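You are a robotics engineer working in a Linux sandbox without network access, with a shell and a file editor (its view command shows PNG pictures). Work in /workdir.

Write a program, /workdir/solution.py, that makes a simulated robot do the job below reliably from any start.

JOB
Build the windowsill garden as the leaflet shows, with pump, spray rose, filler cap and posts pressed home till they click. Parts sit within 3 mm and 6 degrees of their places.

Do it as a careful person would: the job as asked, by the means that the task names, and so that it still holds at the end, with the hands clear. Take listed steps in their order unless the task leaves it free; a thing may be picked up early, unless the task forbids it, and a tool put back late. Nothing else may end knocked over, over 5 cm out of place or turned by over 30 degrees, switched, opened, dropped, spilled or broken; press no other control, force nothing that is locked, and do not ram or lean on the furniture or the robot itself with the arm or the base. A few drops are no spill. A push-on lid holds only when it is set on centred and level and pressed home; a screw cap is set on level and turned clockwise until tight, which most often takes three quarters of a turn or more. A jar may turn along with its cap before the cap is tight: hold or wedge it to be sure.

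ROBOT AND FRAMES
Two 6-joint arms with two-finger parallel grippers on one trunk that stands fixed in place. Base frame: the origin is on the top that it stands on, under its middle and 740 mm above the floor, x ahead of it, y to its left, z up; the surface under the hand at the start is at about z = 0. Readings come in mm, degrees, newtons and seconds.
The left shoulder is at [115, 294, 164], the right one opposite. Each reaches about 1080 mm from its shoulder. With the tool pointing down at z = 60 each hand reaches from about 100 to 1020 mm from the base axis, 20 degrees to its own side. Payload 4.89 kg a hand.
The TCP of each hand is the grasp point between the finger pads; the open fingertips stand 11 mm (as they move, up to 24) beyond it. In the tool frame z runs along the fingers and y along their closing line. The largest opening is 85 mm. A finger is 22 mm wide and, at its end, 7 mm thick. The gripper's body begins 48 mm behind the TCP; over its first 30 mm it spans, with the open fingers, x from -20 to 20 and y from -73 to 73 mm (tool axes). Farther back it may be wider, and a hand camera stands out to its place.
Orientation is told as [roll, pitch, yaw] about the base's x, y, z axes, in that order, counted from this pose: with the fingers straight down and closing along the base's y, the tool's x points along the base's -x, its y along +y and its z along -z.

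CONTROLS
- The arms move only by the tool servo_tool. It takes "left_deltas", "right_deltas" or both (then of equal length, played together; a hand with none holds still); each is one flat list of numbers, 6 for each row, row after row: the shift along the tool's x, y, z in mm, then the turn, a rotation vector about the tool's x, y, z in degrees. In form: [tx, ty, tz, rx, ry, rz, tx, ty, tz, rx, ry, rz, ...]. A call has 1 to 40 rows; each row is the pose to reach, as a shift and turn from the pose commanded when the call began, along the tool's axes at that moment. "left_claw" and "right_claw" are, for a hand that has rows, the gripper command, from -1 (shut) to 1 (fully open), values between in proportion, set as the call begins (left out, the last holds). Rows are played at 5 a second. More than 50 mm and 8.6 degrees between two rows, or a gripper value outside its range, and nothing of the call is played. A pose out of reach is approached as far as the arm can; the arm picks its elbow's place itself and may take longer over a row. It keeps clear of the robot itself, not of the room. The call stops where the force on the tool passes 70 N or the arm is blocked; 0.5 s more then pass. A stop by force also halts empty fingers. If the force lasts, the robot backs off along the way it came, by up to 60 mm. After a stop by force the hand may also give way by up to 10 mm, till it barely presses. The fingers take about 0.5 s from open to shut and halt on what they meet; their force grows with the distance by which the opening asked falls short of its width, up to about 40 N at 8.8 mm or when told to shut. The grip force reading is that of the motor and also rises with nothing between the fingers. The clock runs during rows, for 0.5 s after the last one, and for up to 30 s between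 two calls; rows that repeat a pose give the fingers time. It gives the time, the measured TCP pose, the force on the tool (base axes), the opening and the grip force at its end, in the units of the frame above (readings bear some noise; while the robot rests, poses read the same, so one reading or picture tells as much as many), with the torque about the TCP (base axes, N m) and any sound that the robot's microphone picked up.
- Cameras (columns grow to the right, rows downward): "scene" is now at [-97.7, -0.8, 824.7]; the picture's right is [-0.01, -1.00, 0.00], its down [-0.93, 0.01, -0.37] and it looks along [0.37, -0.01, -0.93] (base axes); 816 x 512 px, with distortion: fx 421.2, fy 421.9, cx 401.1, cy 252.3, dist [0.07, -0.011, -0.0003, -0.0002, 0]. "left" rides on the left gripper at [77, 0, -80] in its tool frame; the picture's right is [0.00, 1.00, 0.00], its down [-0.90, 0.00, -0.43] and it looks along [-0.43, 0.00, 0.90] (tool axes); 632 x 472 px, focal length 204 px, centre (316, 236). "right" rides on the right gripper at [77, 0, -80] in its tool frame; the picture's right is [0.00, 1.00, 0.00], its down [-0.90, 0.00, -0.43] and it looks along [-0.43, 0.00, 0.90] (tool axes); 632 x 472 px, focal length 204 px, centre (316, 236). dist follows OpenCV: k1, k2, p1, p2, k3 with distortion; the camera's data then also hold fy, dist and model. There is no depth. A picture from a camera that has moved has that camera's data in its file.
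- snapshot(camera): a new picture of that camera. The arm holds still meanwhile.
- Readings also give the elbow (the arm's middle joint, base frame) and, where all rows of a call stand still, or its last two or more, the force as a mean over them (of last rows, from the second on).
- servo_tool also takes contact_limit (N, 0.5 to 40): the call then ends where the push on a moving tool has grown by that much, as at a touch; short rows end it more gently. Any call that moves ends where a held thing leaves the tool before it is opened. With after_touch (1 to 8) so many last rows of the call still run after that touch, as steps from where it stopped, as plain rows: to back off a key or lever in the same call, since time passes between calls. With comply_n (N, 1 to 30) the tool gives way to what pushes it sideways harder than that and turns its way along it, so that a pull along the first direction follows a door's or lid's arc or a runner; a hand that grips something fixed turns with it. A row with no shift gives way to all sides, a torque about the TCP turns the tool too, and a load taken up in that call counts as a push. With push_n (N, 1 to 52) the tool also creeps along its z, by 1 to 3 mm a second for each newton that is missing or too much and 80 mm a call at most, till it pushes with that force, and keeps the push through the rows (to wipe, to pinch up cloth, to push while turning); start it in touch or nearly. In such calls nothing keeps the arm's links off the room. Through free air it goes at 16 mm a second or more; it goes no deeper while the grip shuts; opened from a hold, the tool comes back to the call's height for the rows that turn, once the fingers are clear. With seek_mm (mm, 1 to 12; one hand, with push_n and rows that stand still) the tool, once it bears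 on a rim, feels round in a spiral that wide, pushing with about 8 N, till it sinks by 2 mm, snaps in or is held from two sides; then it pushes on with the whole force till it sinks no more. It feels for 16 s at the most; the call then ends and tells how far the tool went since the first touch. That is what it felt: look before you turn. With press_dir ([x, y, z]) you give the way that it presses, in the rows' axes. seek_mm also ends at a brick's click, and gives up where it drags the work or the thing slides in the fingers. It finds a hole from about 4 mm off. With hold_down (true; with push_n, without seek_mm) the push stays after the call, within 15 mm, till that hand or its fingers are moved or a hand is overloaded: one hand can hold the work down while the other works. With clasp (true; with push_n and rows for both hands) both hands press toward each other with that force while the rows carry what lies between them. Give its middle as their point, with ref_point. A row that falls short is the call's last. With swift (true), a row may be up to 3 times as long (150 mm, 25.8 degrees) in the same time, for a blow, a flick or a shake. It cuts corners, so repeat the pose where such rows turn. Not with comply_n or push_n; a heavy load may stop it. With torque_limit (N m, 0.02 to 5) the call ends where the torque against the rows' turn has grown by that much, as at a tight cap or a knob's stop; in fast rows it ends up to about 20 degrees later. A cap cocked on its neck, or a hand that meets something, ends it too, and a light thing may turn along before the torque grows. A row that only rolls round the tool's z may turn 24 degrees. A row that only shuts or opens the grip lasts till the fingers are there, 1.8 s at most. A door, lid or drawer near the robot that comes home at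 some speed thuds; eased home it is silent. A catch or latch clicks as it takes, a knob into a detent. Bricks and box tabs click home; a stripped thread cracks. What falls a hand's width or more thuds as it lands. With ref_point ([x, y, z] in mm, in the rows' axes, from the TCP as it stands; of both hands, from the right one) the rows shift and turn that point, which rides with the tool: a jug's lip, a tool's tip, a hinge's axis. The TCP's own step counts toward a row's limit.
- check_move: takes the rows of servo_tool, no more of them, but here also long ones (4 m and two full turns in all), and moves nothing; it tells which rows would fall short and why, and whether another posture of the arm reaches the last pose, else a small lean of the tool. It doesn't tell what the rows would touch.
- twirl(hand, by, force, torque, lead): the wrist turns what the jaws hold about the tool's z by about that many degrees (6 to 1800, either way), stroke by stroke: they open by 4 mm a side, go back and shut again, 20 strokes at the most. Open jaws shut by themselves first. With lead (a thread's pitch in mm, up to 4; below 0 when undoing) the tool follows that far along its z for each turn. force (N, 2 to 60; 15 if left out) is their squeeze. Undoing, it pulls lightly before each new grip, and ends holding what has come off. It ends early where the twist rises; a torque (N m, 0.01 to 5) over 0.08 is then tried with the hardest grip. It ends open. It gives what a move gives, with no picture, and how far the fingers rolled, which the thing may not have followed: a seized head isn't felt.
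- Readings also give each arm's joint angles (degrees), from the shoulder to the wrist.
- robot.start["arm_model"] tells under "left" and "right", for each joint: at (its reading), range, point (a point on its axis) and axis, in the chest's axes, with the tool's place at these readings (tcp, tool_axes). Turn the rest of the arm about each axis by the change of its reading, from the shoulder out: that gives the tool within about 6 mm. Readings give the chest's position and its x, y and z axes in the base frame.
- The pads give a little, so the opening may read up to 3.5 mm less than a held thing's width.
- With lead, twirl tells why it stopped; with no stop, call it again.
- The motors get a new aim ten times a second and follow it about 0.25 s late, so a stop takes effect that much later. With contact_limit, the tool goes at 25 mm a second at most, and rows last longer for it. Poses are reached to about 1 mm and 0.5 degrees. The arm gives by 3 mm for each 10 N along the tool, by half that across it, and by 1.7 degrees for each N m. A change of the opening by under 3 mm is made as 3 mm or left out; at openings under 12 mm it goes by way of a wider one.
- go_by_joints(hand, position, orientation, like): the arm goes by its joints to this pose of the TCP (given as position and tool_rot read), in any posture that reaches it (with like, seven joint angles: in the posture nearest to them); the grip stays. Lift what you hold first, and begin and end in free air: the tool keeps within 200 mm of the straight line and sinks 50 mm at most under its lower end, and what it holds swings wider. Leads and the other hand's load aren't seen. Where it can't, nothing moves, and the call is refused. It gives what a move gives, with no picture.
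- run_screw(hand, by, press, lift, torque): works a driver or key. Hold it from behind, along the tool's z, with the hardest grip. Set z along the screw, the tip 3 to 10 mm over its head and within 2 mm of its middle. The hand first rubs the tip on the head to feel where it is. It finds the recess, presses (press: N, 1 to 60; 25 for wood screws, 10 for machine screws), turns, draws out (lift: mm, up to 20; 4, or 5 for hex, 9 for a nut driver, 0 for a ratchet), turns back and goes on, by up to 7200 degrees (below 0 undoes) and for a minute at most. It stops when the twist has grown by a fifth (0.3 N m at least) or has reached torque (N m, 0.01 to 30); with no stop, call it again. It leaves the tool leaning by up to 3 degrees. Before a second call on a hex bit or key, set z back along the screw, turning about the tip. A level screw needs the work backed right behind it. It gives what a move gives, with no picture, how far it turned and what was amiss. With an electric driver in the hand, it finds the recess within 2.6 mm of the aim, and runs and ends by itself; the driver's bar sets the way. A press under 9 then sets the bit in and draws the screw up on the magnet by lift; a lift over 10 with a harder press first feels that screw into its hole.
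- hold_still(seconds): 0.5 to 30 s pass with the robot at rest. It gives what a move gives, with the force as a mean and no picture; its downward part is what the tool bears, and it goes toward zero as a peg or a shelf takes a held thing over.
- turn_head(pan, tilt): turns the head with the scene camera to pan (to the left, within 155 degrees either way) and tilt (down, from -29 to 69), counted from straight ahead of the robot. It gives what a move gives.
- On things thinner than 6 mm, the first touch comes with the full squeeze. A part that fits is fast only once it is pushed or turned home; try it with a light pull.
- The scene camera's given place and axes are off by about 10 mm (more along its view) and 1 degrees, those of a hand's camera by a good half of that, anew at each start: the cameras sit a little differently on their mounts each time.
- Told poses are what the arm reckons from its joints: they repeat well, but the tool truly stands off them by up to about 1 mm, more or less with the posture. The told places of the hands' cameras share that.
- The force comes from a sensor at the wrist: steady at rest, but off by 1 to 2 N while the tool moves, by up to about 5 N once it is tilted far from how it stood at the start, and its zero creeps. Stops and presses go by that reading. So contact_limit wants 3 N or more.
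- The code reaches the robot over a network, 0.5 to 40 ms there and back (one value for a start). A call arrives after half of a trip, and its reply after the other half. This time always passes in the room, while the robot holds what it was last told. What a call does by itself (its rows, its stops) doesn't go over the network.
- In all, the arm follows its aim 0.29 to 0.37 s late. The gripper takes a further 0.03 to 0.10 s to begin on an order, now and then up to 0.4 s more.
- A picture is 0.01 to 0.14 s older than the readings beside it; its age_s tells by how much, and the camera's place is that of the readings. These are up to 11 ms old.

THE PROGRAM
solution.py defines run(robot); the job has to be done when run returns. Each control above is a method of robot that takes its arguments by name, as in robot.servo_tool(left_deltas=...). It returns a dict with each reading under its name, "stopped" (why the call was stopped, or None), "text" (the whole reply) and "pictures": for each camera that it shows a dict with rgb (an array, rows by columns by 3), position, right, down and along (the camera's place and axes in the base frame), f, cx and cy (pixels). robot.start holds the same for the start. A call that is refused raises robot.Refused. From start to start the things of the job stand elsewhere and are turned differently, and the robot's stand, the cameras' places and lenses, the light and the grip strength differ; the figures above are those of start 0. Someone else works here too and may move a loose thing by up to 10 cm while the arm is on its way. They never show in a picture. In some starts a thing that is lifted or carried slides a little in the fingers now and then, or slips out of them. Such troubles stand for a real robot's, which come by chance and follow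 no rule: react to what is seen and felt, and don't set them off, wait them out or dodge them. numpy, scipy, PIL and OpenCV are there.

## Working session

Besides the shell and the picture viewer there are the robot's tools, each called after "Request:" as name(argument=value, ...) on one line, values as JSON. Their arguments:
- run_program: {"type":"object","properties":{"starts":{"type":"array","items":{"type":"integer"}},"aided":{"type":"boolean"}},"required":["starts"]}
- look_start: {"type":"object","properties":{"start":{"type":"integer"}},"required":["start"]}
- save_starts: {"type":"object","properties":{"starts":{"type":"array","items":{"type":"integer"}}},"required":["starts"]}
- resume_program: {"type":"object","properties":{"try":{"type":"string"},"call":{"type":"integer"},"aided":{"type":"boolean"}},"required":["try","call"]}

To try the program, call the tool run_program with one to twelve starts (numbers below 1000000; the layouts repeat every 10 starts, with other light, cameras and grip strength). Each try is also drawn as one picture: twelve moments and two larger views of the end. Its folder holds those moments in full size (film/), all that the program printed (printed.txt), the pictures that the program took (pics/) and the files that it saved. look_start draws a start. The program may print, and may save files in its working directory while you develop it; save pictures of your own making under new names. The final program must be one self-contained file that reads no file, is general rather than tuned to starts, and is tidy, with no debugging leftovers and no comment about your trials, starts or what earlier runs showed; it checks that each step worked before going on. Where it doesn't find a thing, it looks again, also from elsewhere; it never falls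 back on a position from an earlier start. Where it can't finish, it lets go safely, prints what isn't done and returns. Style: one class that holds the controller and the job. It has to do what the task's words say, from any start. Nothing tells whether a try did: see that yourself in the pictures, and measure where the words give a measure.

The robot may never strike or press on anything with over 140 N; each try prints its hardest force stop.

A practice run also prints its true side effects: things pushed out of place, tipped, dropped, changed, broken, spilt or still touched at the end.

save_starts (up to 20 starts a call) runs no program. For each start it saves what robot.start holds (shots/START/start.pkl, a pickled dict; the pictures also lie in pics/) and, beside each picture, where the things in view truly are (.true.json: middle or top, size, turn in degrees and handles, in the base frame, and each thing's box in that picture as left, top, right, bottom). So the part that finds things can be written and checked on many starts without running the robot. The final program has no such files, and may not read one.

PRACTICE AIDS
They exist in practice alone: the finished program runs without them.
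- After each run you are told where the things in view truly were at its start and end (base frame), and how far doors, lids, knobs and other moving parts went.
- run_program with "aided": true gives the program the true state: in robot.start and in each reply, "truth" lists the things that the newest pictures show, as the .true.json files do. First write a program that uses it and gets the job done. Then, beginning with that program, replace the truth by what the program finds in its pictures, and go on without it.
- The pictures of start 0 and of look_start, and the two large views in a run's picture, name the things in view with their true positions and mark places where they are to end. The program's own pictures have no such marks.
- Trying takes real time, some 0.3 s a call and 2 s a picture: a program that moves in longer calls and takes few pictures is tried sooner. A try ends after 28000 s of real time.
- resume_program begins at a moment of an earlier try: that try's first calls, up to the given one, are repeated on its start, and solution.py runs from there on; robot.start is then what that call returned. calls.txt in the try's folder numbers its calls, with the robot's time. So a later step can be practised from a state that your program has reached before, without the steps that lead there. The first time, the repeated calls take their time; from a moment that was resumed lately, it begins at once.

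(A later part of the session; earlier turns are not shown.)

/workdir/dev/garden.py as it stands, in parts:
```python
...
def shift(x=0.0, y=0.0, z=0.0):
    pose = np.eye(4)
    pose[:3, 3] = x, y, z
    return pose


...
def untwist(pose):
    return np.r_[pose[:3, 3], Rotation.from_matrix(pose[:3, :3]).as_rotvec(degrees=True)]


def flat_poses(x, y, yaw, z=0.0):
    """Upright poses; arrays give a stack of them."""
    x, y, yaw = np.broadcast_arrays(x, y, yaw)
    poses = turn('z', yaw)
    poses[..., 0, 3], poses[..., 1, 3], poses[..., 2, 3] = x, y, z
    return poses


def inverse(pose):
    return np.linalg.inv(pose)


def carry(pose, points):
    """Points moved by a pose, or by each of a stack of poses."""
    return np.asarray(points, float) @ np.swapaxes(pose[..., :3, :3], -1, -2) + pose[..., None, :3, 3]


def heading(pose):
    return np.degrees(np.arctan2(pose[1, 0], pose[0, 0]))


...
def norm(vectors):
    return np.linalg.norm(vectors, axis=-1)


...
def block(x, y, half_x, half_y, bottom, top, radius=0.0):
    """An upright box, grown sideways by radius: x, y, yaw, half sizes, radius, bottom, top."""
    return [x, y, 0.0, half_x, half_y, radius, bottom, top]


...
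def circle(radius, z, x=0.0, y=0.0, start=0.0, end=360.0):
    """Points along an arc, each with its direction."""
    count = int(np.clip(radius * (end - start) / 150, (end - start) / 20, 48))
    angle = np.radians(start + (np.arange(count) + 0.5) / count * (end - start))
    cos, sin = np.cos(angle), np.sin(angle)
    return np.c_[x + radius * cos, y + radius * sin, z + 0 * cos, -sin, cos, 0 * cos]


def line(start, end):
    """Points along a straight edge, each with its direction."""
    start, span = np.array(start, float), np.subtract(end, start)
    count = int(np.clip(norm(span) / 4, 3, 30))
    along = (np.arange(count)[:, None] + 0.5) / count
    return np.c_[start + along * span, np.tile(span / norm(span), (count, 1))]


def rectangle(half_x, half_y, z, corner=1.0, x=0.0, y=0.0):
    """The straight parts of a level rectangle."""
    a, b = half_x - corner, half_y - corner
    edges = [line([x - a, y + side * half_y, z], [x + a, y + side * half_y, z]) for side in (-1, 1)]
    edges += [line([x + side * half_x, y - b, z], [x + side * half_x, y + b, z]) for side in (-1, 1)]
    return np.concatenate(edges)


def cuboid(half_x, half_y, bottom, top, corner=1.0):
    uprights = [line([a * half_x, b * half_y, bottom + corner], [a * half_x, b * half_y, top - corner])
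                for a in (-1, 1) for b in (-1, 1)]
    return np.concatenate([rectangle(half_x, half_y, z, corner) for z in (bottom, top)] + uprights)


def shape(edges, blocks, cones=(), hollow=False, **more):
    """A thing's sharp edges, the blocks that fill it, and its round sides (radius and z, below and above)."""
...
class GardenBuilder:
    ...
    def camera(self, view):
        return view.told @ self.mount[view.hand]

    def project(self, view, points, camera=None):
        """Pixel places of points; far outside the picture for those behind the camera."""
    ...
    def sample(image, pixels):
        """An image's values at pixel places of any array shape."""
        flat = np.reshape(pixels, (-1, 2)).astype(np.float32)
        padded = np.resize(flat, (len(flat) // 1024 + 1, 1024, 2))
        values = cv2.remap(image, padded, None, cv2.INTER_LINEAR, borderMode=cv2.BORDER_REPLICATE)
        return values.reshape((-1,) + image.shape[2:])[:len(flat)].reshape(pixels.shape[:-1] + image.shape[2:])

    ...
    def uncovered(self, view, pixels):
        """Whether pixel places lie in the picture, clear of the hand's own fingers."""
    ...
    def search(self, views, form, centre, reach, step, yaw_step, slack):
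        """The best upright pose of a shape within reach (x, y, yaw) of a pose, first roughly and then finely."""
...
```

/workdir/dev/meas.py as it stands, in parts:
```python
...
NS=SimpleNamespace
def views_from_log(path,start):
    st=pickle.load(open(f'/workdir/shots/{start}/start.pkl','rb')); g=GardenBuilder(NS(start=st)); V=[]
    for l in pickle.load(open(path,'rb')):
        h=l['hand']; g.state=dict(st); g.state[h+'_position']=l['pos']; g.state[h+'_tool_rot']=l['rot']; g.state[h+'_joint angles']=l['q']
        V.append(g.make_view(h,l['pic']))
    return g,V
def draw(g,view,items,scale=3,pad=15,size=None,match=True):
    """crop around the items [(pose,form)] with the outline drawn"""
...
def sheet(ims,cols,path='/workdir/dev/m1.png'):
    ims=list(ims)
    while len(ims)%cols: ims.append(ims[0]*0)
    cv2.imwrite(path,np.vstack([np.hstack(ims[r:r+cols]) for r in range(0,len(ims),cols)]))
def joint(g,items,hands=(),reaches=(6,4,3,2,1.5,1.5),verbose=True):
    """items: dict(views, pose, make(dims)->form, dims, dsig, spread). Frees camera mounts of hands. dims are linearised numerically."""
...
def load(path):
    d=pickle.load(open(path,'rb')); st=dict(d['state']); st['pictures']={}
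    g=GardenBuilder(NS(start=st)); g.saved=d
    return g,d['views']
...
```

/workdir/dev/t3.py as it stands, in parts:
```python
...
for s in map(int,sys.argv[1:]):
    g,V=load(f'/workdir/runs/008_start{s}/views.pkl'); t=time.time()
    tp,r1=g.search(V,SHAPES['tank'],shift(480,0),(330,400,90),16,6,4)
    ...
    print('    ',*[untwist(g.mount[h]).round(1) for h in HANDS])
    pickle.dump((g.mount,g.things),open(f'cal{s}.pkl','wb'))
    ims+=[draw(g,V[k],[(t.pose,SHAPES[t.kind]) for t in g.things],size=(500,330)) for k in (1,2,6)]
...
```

```bash
cd /workdir/dev && cat > t4.py <<'E'
from meas import *
import json
g,V=views_from_log('/workdir/runs/006_start3/log.pkl',3)
g.mount=pickle.load(open('mount3.pkl','rb'))
print({h:untwist(m).round(1) for h,m in g.mount.items()})
for t in json.load(open('/workdir/shots/3/pics/000_scene.true.json'))['things']: print(t)
def crop(v,P,half,size=400,gam=0.6):
    c=g.project(v,np.array([P],float))[0]; d=norm(g.camera(v)[:3,3]-P); r=half*204/d
    M=np.array([[-2*r/size,0,c[0]+r],[0,-2*r/size,c[1]+r]])
    im=cv2.warpAffine(v.rgb[:,:,::-1],M,(size,size),flags=cv2.INTER_CUBIC|cv2.WARP_INVERSE_MAP)
    return ((im/255.)**gam*255).astype(np.uint8)
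def at(v,z=20):
    C=g.camera(v); d=C[:3,:3]@np.array([0,-np.sin(np.radians(8)),np.cos(np.radians(8))]); return C[:3,3]+d*(z-C[2,3])/d[2]
ims=[crop(V[i],at(V[i],z),55) for i,z in ((4,50),(5,50),(7,16),(8,16),(10,20),(11,20),(14,23),(15,23),(16,32),(17,32),(19,12),(24,35))]
sheet(ims,4)
E
python3 t4.py 2>&1 | cut -c1-250
```

```text
{'left': array([ 3.2, -1. , -1.5,  0. ,  0.3, -0.4]), 'right': array([  0.2,  -3.5, -10.2,  -0.5,   0.5,  -0.7])}
{'name': 'planting deck', 'centre': [540.0, -395.0, 16.0], 'size': [280.0, 140.0, 32.0], 'yaw': 87.0, 'tilt': 0, 'foot_top_z': [0.0, 32.0], 'box': [461, 207, 558, 245]}
{'name': 'slotted basket', 'centre': [774.0, 102.0, 23.0], 'size': [49.0, 49.0, 46.0], 'yaw': 49.0, 'tilt': 0, 'foot_top_z': [0.0, 46.0], 'box': [344, 171, 359, 189]}
{'name': 'cress pod', 'centre': [842.0, -139.0, 32.0], 'size': [33.0, 33.0, 64.0], 'yaw': -28.0, 'tilt': 0, 'foot_top_z': [0.0, 64.0], 'box': [414, 153, 423, 170]}
{'name': 'growing dome', 'centre': [341.0, 90.0, 22.0], 'size': [56.0, 56.0, 43.0], 'yaw': -111.0, 'tilt': 0, 'foot_top_z': [0.0, 43.0], 'box': [346, 279, 368, 303]}
{'name': 'slotted basket', 'centre': [1011.0, -18.0, 23.0], 'size': [49.0, 49.0, 46.0], 'yaw': 178.0, 'tilt': 0, 'foot_top_z': [0.0, 46.0], 'box': [377, 126, 389, 143]}
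{'name': 'cress pod', 'centre': [911.0, -131.0, 32.0], 'size': [33.0, 33.0, 64.0], 'yaw': 60.0, 'tilt': 0, 'foot_top_z': [0.0, 64.0], 'box': [410, 140, 418, 158]}
{'name': 'growing dome', 'centre': [416.0, 6.0, 22.0], 'size': [56.0, 56.0, 43.0], 'yaw': -100.0, 'tilt': 0, 'foot_top_z': [0.0, 43.0], 'box': [376, 254, 395, 277]}
{'name': 'slotted basket', 'centre': [756.0, -182.0, 23.0], 'size': [49.0, 49.0, 46.0], 'yaw': -164.0, 'tilt': 0, 'foot_top_z': [0.0, 46.0], 'box': [426, 170, 440, 186]}
{'name': 'cress pod', 'centre': [1002.0, -132.0, 32.0], 'size': [33.0, 33.0, 64.0], 'yaw': 124.0, 'tilt': 0, 'foot_top_z': [0.0, 64.0], 'box': [407, 125, 416, 142]}
{'name': 'growing dome', 'centre': [348.0, -333.0, 22.0], 'size': [56.0, 56.0, 43.0], 'yaw': -149.0, 'tilt': 0, 'foot_top_z': [0.0, 43.0], 'box': [492, 265, 516, 289]}
{'name': 'slotted basket', 'centre': [903.0, 162.0, 23.0], 'size': [49.0, 49.0, 46.0], 'yaw': 108.0, 'tilt': 0, 'foot_top_z': [0.0, 46.0], 'box': [328, 148, 343, 165]}
{'name': 'cress pod', 'centre': [760.0, -28.0, 32.0], 'size': [33.0, 33.0, 64.0], 'yaw': -153.0, 'tilt': 0, 'foot_top_z': [0.0, 64.0], 'box': [385, 170, 394, 189]}
{'name': 'growing dome', 'centre': [7.0, -117.0, 22.0], 'size': [56.0, 56.0, 43.0], 'yaw': 18.0, 'tilt': 0, 'foot_top_z': [0.0, 43.0], 'box': [436, 403, 464, 434]}
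{'name': 'dipstick', 'centre': [403.0, -254.0, 35.0], 'size': [21.0, 21.0, 69.0], 'yaw': 91.0, 'tilt': 0, 'foot_top_z': [0.0, 69.0], 'box': [469, 252, 480, 268]}
{'name': 'lamp bar', 'centre': [119.0, -171.0, 8.0], 'size': [332.0, 38.0, 16.0], 'yaw': -96.0, 'tilt': 0, 'foot_top_z': [0.0, 16.0], 'box': [396, 356, 500, 376]}
{'name': 'small pump', 'centre': [524.0, 79.0, 16.0], 'size': [44.0, 32.0, 40.0], 'yaw': 45.0, 'tilt': 90, 'foot_top_z': [0.0, 32.0], 'box': [351, 231, 367, 248]}
```

View /workdir/dev/m1.png

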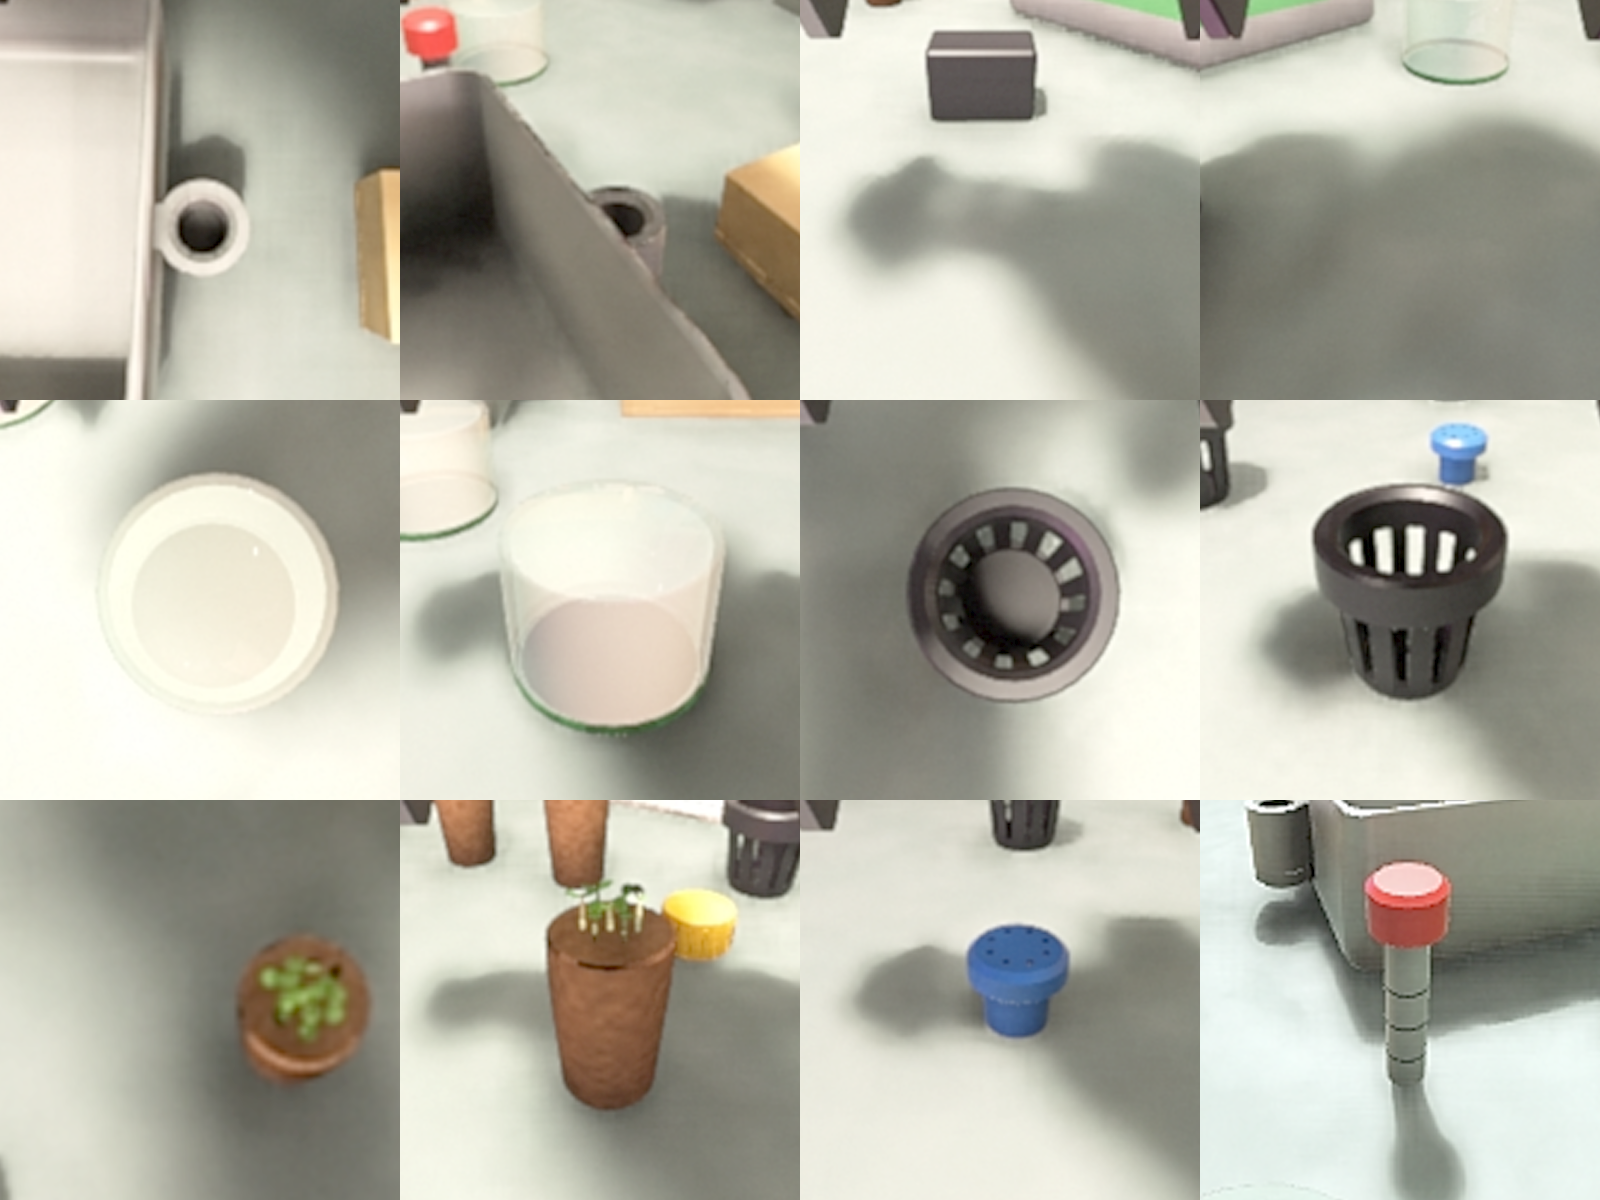

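```bash
cd /workdir/dev && cat > t5.py <<'E'
from meas import *
g,V=views_from_log('/workdir/runs/006_start3/log.pkl',3)
g.mount=pickle.load(open('mount3.pkl','rb'))
def basket(R,zt,zf,ri,r1,r0): return shape([circle(R,zt),circle(R,zf),circle(ri,zt),circle(r0,0)],[],cones=[(r0,0,r1,zf),(R,zf,R,zt)])
def pod(R,zt,r0): return shape([circle(R,zt),circle(r0,0)],[],cones=[(r0,0,R,zt)])
def dome(R,zt,r0): return shape([circle(R,zt),circle(r0,0)],[],cones=[(r0,0,R,zt)])
def rose(R,zt,zf,r0): return shape([circle(R,zt),circle(R,zf),circle(r0,0)],[],cones=[(r0,0,r0,zf),(R,zf,R,zt)])
def dip(R,zt,zf,r0): return shape([circle(R,zt),circle(R,zf),circle(r0,0)],[],cones=[(r0,0,r0,zf),(R,zf,R,zt)])
sp=np.array([3,3,1e-3,1e-3,1e-3,1e-3])
items=[dict(name='basket',views=[V[14],V[15],V[17],V[16]],pose=shift(774,102),make=basket,dims=[24.5,46,34,19,19,14],dsig=np.array([1,1,3,2,2,2.]),spread=sp),
 dict(name='pod',views=[V[16],V[17],V[14]],pose=shift(760,-28),make=pod,dims=[16.5,52,13],dsig=np.array([1,3,2.]),spread=sp),
 dict(name='dome',views=[V[10],V[11],V[12]],pose=shift(341,90),make=dome,dims=[27.5,43,28],dsig=np.array([1,2,1.]),spread=sp),
 dict(name='rose',views=[V[18],V[19]],pose=shift(895,37),make=rose,dims=[14,24,17,8.5],dsig=np.array([1,2,2,1.]),spread=sp*3),
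 dict(name='dip',views=[V[24],V[25],V[21]],pose=shift(403,-254),make=dip,dims=[10.5,68,56,5.5],dsig=np.array([1,2,2,1.]),spread=sp)]
C=g.camera(V[19]); 
def onz(v,u,w,z):
    C=g.camera(v); d=C[:3,:3]@np.r_[(np.array([u,w])-v.centre)/v.focal,1]; return C[:3,3]+d*(z-C[2,3])/d[2]
p,r=g.search([V[18],V[19]],NS(marks=rose(14,24,17,8.5).edges),shift(890,37),(30,30,0),3,5,2); print(p[:2,3],r); items[3]['pose']=p
joint(g,items,reaches=(4,3,2,1.5,1.5))
sheet([draw(g,v,[(it['pose'],it['make'](*it['dims']))],size=(400,400),pad=6) for it in items for v in it['views'][:2]],5)
E
python3 t5.py 2>&1 | cut -c1-250
```

```text
[879.  38.] 0.3231249340231515
basket [773.9 102.3  -0. ] 0.0 [24.25 45.47 33.74 19.89 16.78 16.11]
pod [760.5 -27.9   0. ] 0.0 [16.68 52.41 14.04]
dome [341.   89.9   0. ] -0.0 [27.61 43.2  27.69]
rose [879.9  37.2   0. ] -1.67 [13.92 22.69 16.45  9.36]
dip [ 402.9 -254.     0. ] 0.0 [10.54 67.58 55.96  5.87]
```

View /workdir/dev/m1.png

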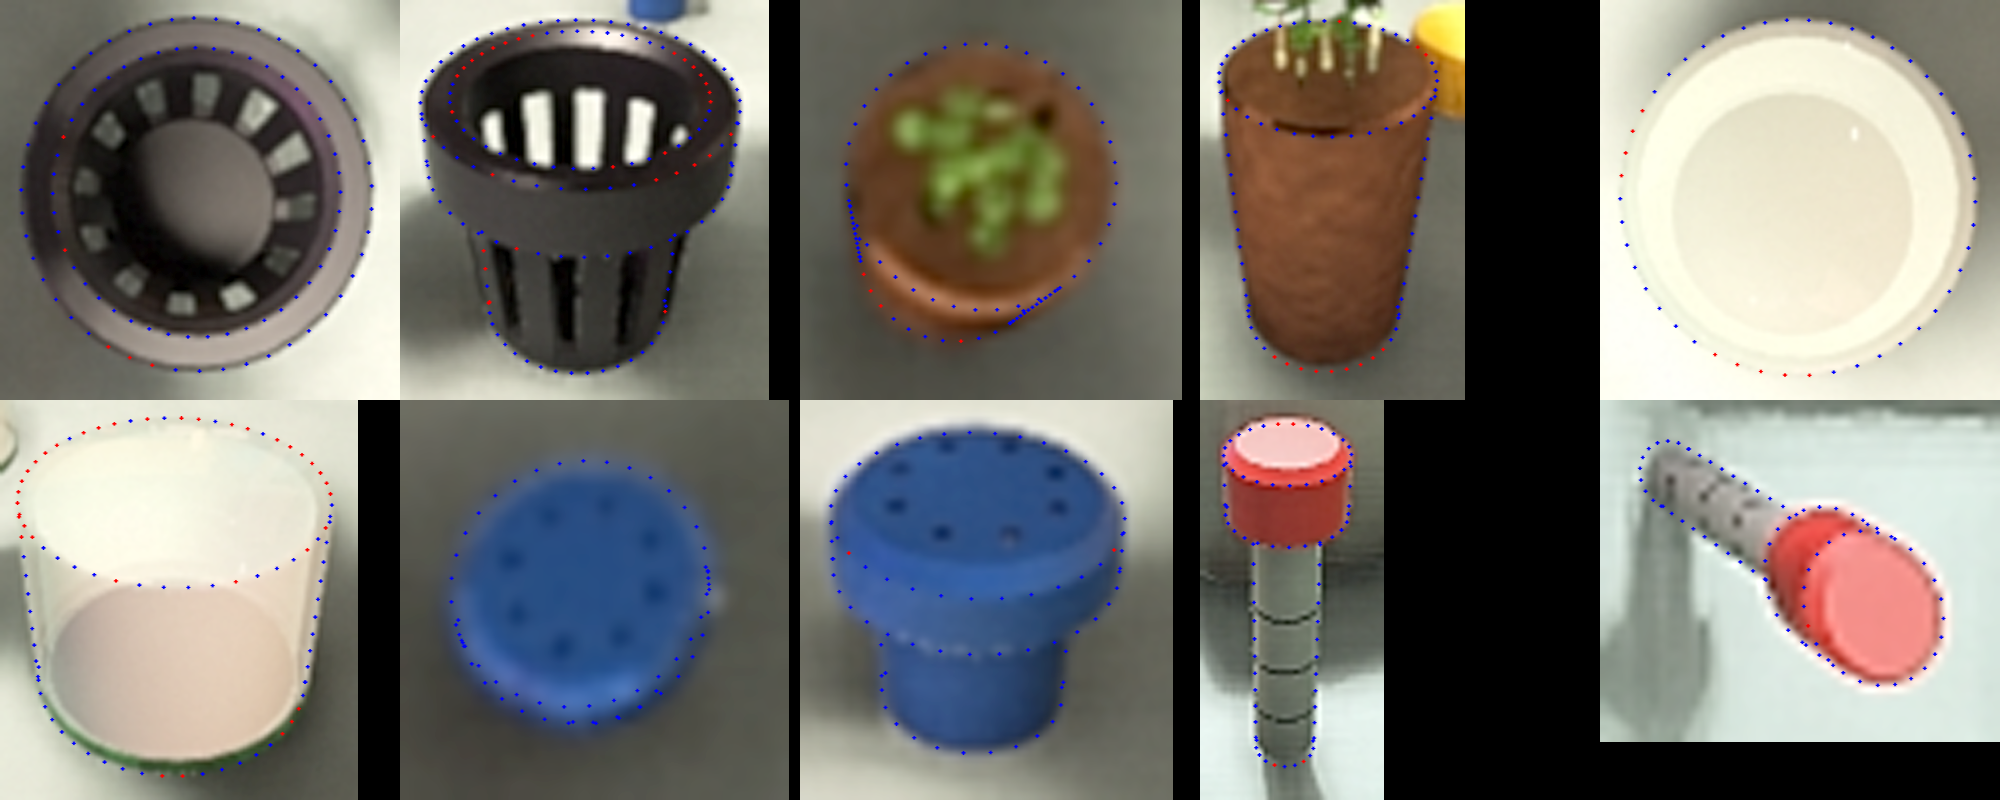

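```bash
cd /workdir/dev
cat > t4.py <<'E'
from meas import *
g,V=views_from_log('/workdir/runs/006_start3/log.pkl',3)
ims=[cv2.resize(((V[i].rgb[::-1,::-1,::-1]/255.)**0.7*255).astype(np.uint8),None,fx=1.5,fy=1.5,interpolation=cv2.INTER_CUBIC) for i in (13,25,1,22)]
sheet(ims,2)
E
python3 t4.py
```

```text
(no output)
```

View /workdir/dev/m1.png

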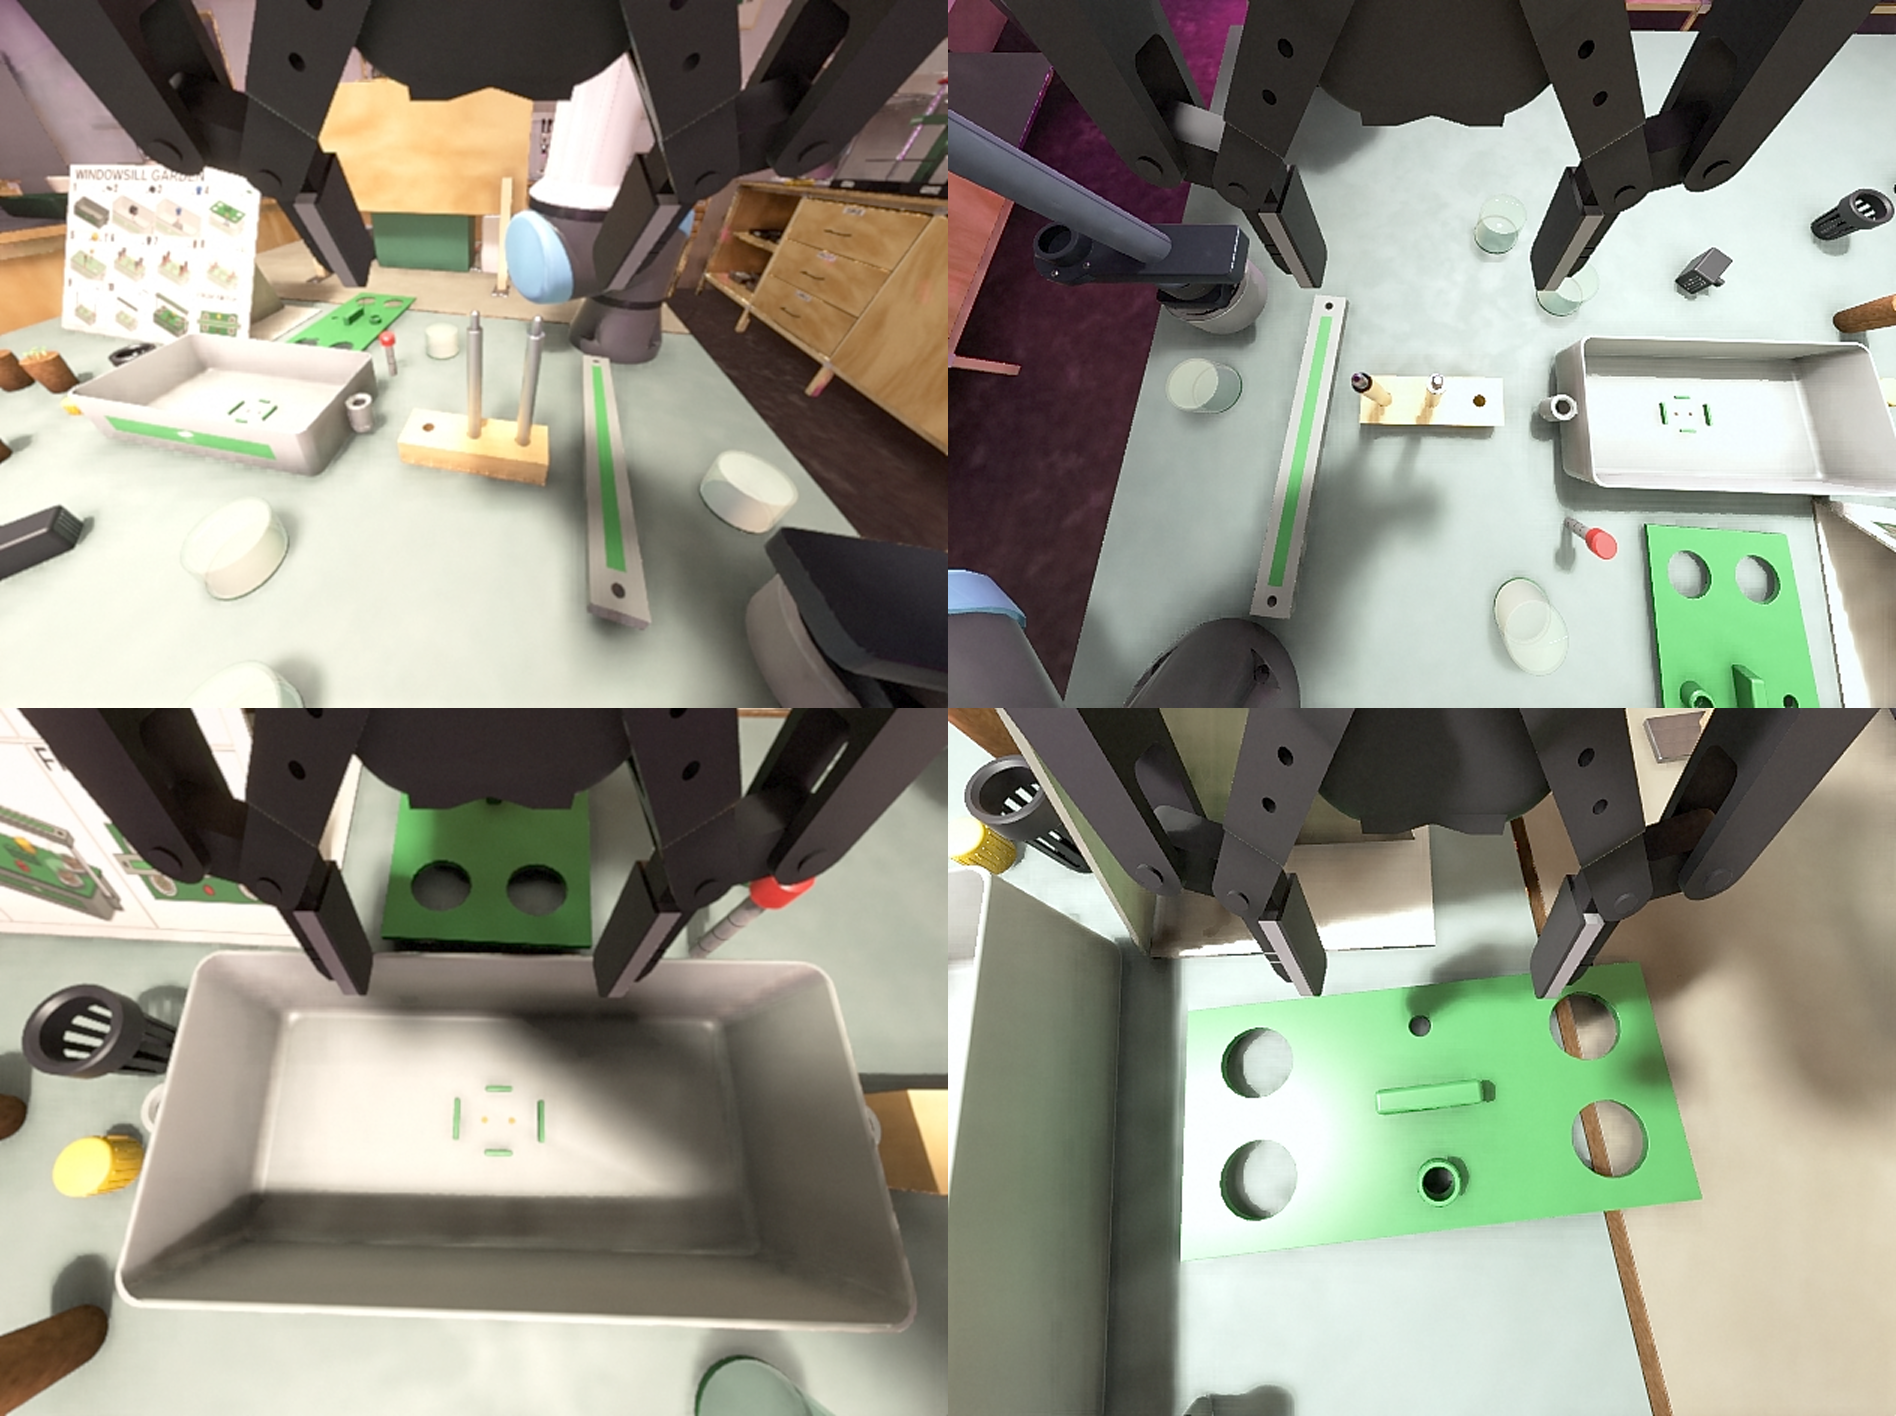

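```bash
cd /workdir/dev && cat > t5.py <<'E'
from meas import *
g,V=views_from_log('/workdir/runs/006_start3/log.pkl',3)
g.mount=pickle.load(open('mount3.pkl','rb'))
_,W=load('/workdir/runs/008_start3/views.pkl')
def holder(a,b,h,p,r): return shape([cuboid(a,b,0,h),circle(r,h,p)],[block(0,0,a,b,0,h)])
def post(r,z1,r2,z2,z3): return shape([circle(r,z1),circle(r,30,start=0,end=360),circle(r2*0.5,z3)],[],cones=[(r,30,r,z1),(r2,z1,r2,z2)])
def bar(a,b,h,p,r,sa,sb): return shape([cuboid(a,b,0,h),circle(r,h,p),circle(r,h,-p),rectangle(sa,sb,h)],[block(0,0,a,b,0,h)])
sp=np.array([3,3,1e-3,1e-3,1e-3,2])
vs=[V[13],V[25],V[4],V[12],V[0]]
p,r=g.search(vs,NS(marks=holder(75,25,30,50,7).edges),shift(255,-140),(40,40,20),5,4,3); print(p[:2,3],heading(p),r)
items=[dict(name='holder',views=vs,pose=p,make=holder,dims=[75,25,30,50,7],dsig=np.array([5,3,3,5,1.]),spread=sp),
 dict(name='bar',views=vs,pose=flat_poses(119,-171,-96),make=bar,dims=[166,19,16,153,5,140,7],dsig=np.array([1,1,1,2,1,5,2.]),spread=sp)]
joint(g,items,reaches=(6,4,3,2,1.5,1.5))
H=items[0]['pose']
def tri(a,b):
    A=[];B=[]
    for v,(u,w) in (a,b):
        C=g.camera(v); d=C[:3,:3]@np.r_[(np.array([u,w])-v.centre)/v.focal,1]; d/=norm(d); P=np.eye(3)-np.outer(d,d); A.append(P); B.append(P@C[:3,3])
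    return np.linalg.lstsq(np.vstack(A),np.concatenate(B),rcond=None)[0]
f=lambda x,y:(631.5-(x+.5)/1.5,471.5-(y+.5)/1.5)
for a,b in (((475,312),(1437-948,380)),((537,317),(1360-948,380))):
    X=tri((V[13],f(*a)),(V[25],f(*b))); print(X.round(1),carry(inverse(H),[X]).round(1))
    items.append(dict(name='post',views=vs,pose=shift(*X[:2]),make=post,dims=[6.5,X[2]-20,4.5,X[2]-5,X[2]],dsig=np.array([1,4,1,3,3.]),spread=np.array([3,3,1e-3,1,1,1e-3])))
joint(g,items[2:],reaches=(3,2,1.5,1.5))
print([carry(inverse(H),[it['pose'][:3,3]]).round(1) for it in items[2:]])
sheet([draw(g,v,[(it['pose'],it['make'](*it['dims'])) for it in (items[0],items[2],items[3])],size=(700,700),pad=6) for v in vs[:2]]+[draw(g,v,[(it['pose'],it['make'](*it['dims'])) for it in items[1:2]],size=(700,700),pad=6) for v in vs[:2]],2)
E
python3 t5.py 2>&1 | cut -c1-250
```

```text
[ 256.66666667 -128.33333333] -1.3333333333333333 0.331702040812875
holder [ 257.  -130.3    0. ] -0.37 [75.14 25.06 32.57 50.06  6.13]
bar [ 118.6 -171.1    0. ] -95.64 [166.15  18.84  16.79 153.25   4.23 139.96   6.76]
[ 256.8 -129.9  170.4] [[ -0.2   0.4 170.4]]
[ 208.2 -130.4  169.9] [[-48.8  -0.4 169.9]]
post [ 256.9 -130.9    0. ] -0.0 [  6.93 155.27   4.04 165.35 169.17]
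post [ 207.5 -130.3    0. ] -0.0 [  6.86 156.01   3.9  164.9  168.49]
[array([[-0.1, -0.7, -0. ]]), array([[-49.5,  -0.3,  -0. ]])]
```

View /workdir/dev/m1.png

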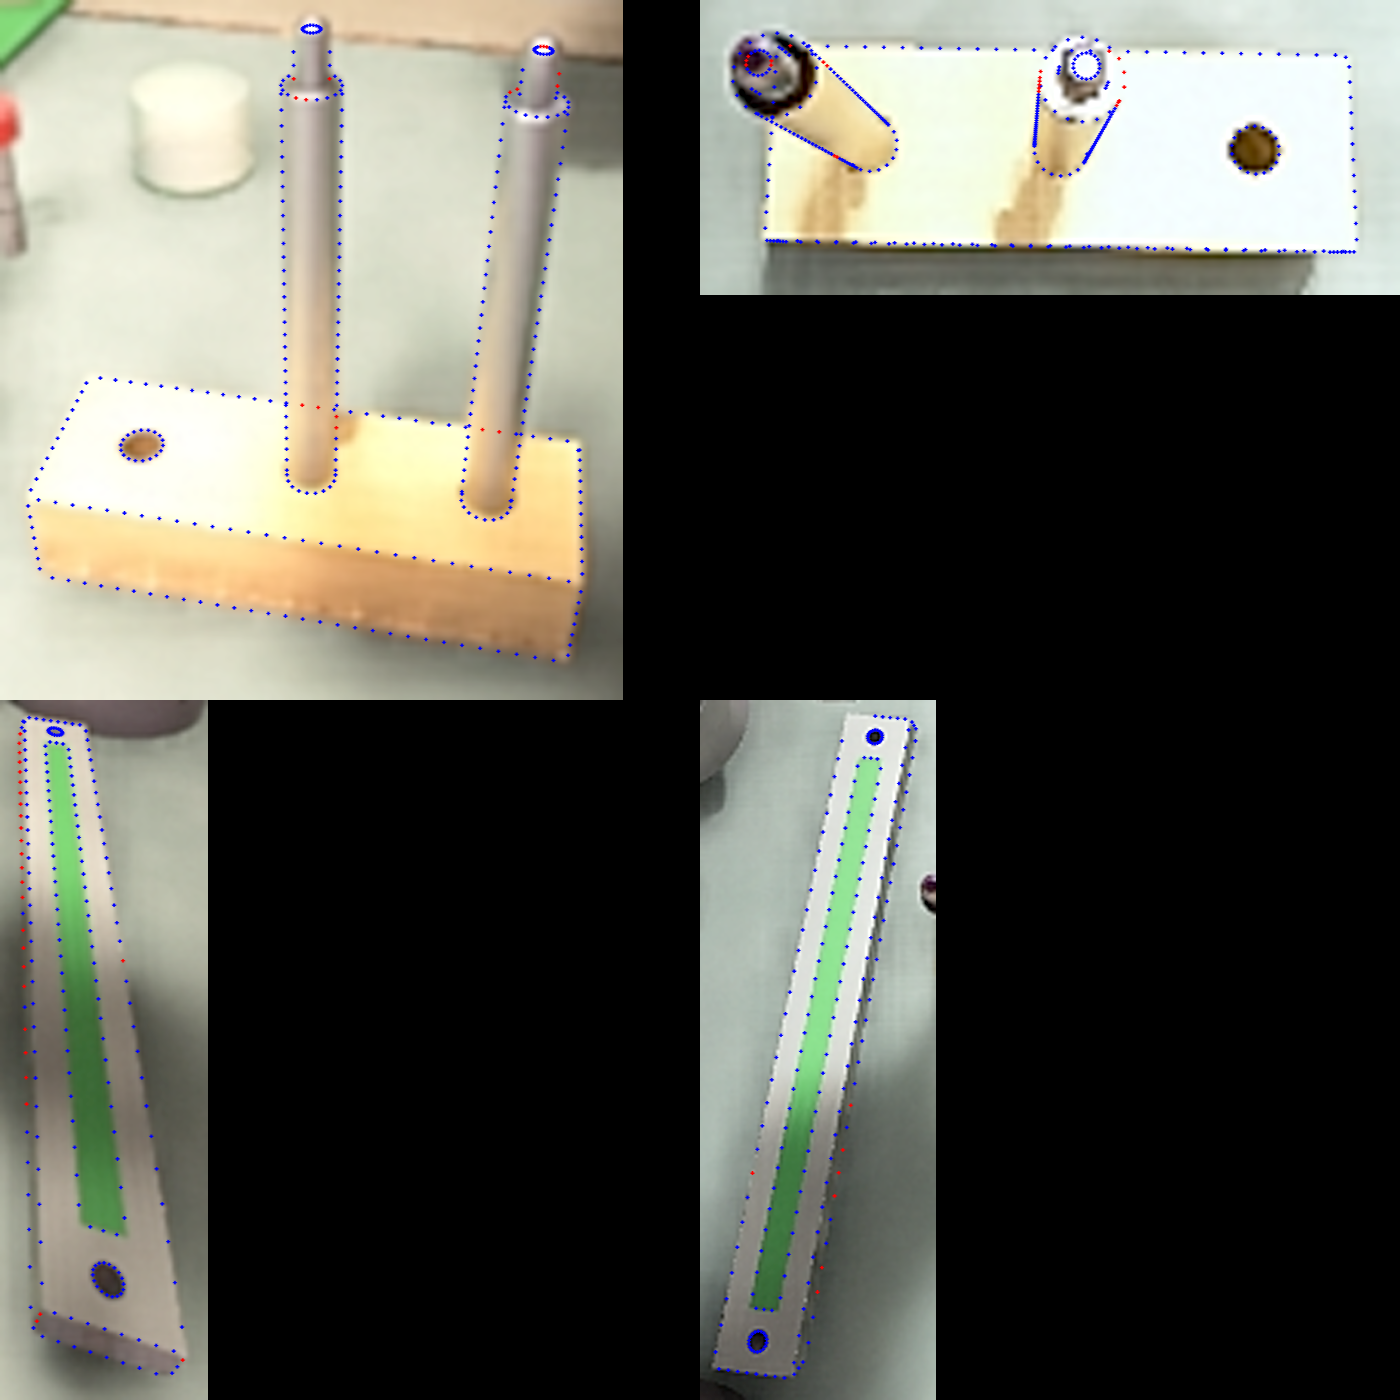

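```bash
cd /workdir/dev
cat >> meas.py <<'E'
def ortho(g,V,frame,xr,yr,step,z=0,best=True):
    X,Y=np.meshgrid(np.arange(*xr,step),np.arange(*yr,step)[::-1]); P=carry(frame,np.c_[X.ravel(),Y.ravel(),np.full(X.size,z)]).reshape(X.shape+(3,))
    acc=np.zeros(X.shape+(3,)); W=np.zeros(X.shape)
    for v in V:
        px=g.project(v,P); ok=g.uncovered(v,px); d=P-g.camera(v)[:3,3]; w=ok*(300/norm(d))**8
        acc+=g.sample(v.rgb,px)*w[...,None]; W+=w
    return ((acc/np.maximum(W,1e-12)[...,None]/255)**0.8*255).astype(np.uint8)[:,:,::-1].copy()
E
cat > t4.py <<'E'
from meas import *
ims=[]
for s in (0,1,2,3,4,5,6,7,8,9):
    g,V=load(f'/workdir/runs/008_start{s}/views.pkl'); g.mount,g.things=pickle.load(open(f'cal{s}.pkl','rb'))
    T=g.things[0].pose
    im=ortho(g,V,T,(-900,1000),(-900,700),4)
    for x in range(-800,1000,200): cv2.line(im,((x+900)//4,0),((x+900)//4,8),(0,255,255),1)
    for y in range(-800,700,200): cv2.line(im,(0,(700-y)//4),(8,(700-y)//4),(0,255,255),1)
    for b in ((60,420,0),(60,-420,0),(0,0,0)):
        p=carry(inverse(T),[b])[0]; cv2.circle(im,(int((p[0]+900)/4),int((700-p[1])/4)),4,(0,0,255),-1)
    cv2.putText(im,str(s),(10,25),0,0.8,(0,255,255),2); ims.append(im)
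sheet(ims,4)
E
python3 t4.py
```

```text
(no output)
```

View /workdir/dev/m1.png

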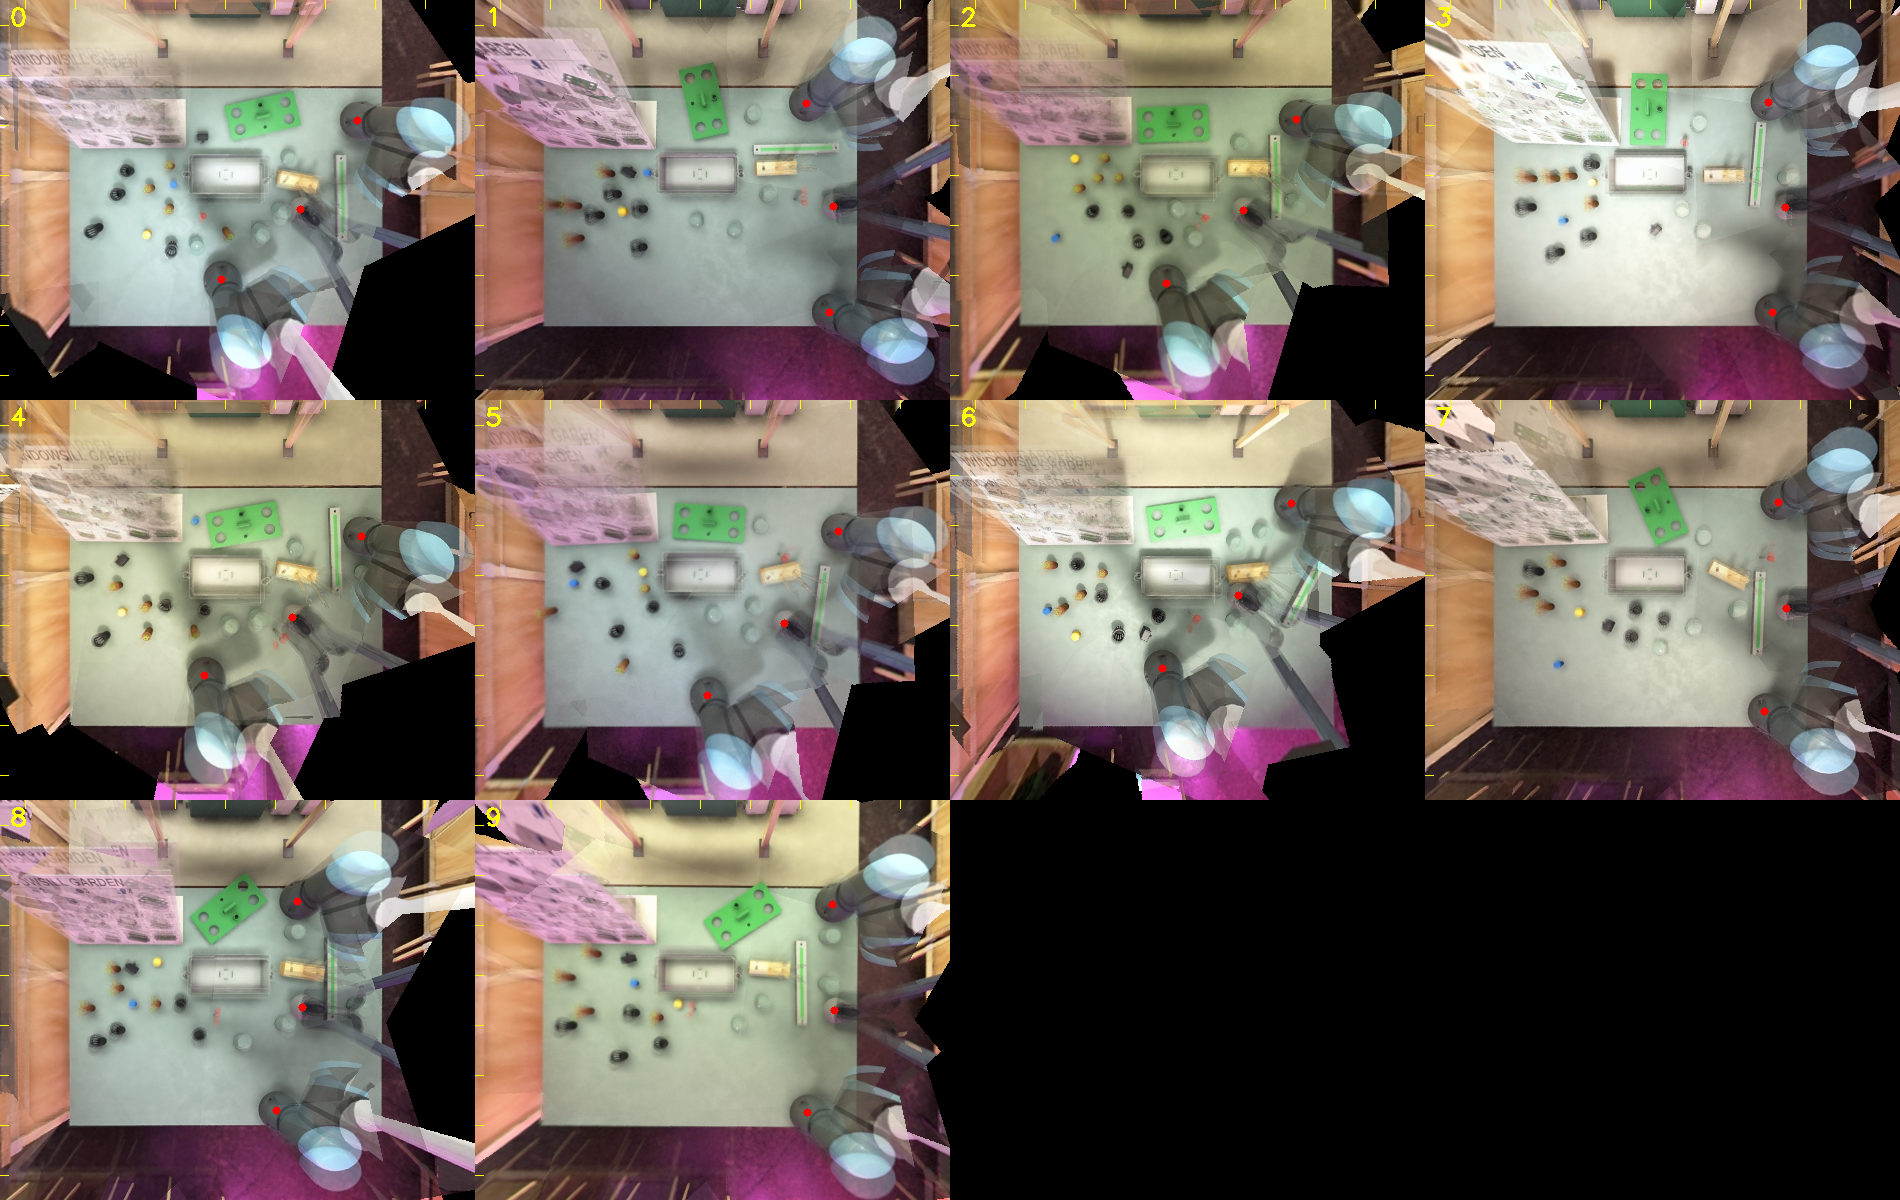

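```bash
cd /workdir/dev
cat > t4.py <<'E'
from meas import *
g,V=views_from_log('/workdir/runs/006_start3/log.pkl',3); g.mount=pickle.load(open('mount3.pkl','rb'))
_,W=load('/workdir/runs/008_start3/views.pkl')
T=pickle.load(open('cal3.pkl','rb'))[1][0].pose
ims=[]
for v in (V[20],V[13],W[1],W[5],W[6],W[4]):
    im=v.rgb[:,:,::-1].copy()
    for y in (505,):
        E=np.concatenate([line([x,y,0],[x,y,500]) for x in (-250,250)]+[line([-300,y,z],[300,y,z]) for z in (200,400)]+[line([-625,-600,z],[-625,350,z]) for z in (0,160)])
        for p in g.project(v,carry(T,E[:,:3])):
            if np.abs(p).max()<2000: cv2.circle(im,tuple(p.astype(int)),1,(255,0,0),-1)
    ims.append(im[::-1,::-1])
sheet(ims,3)
E
python3 t4.py
```

```text
(no output)
```

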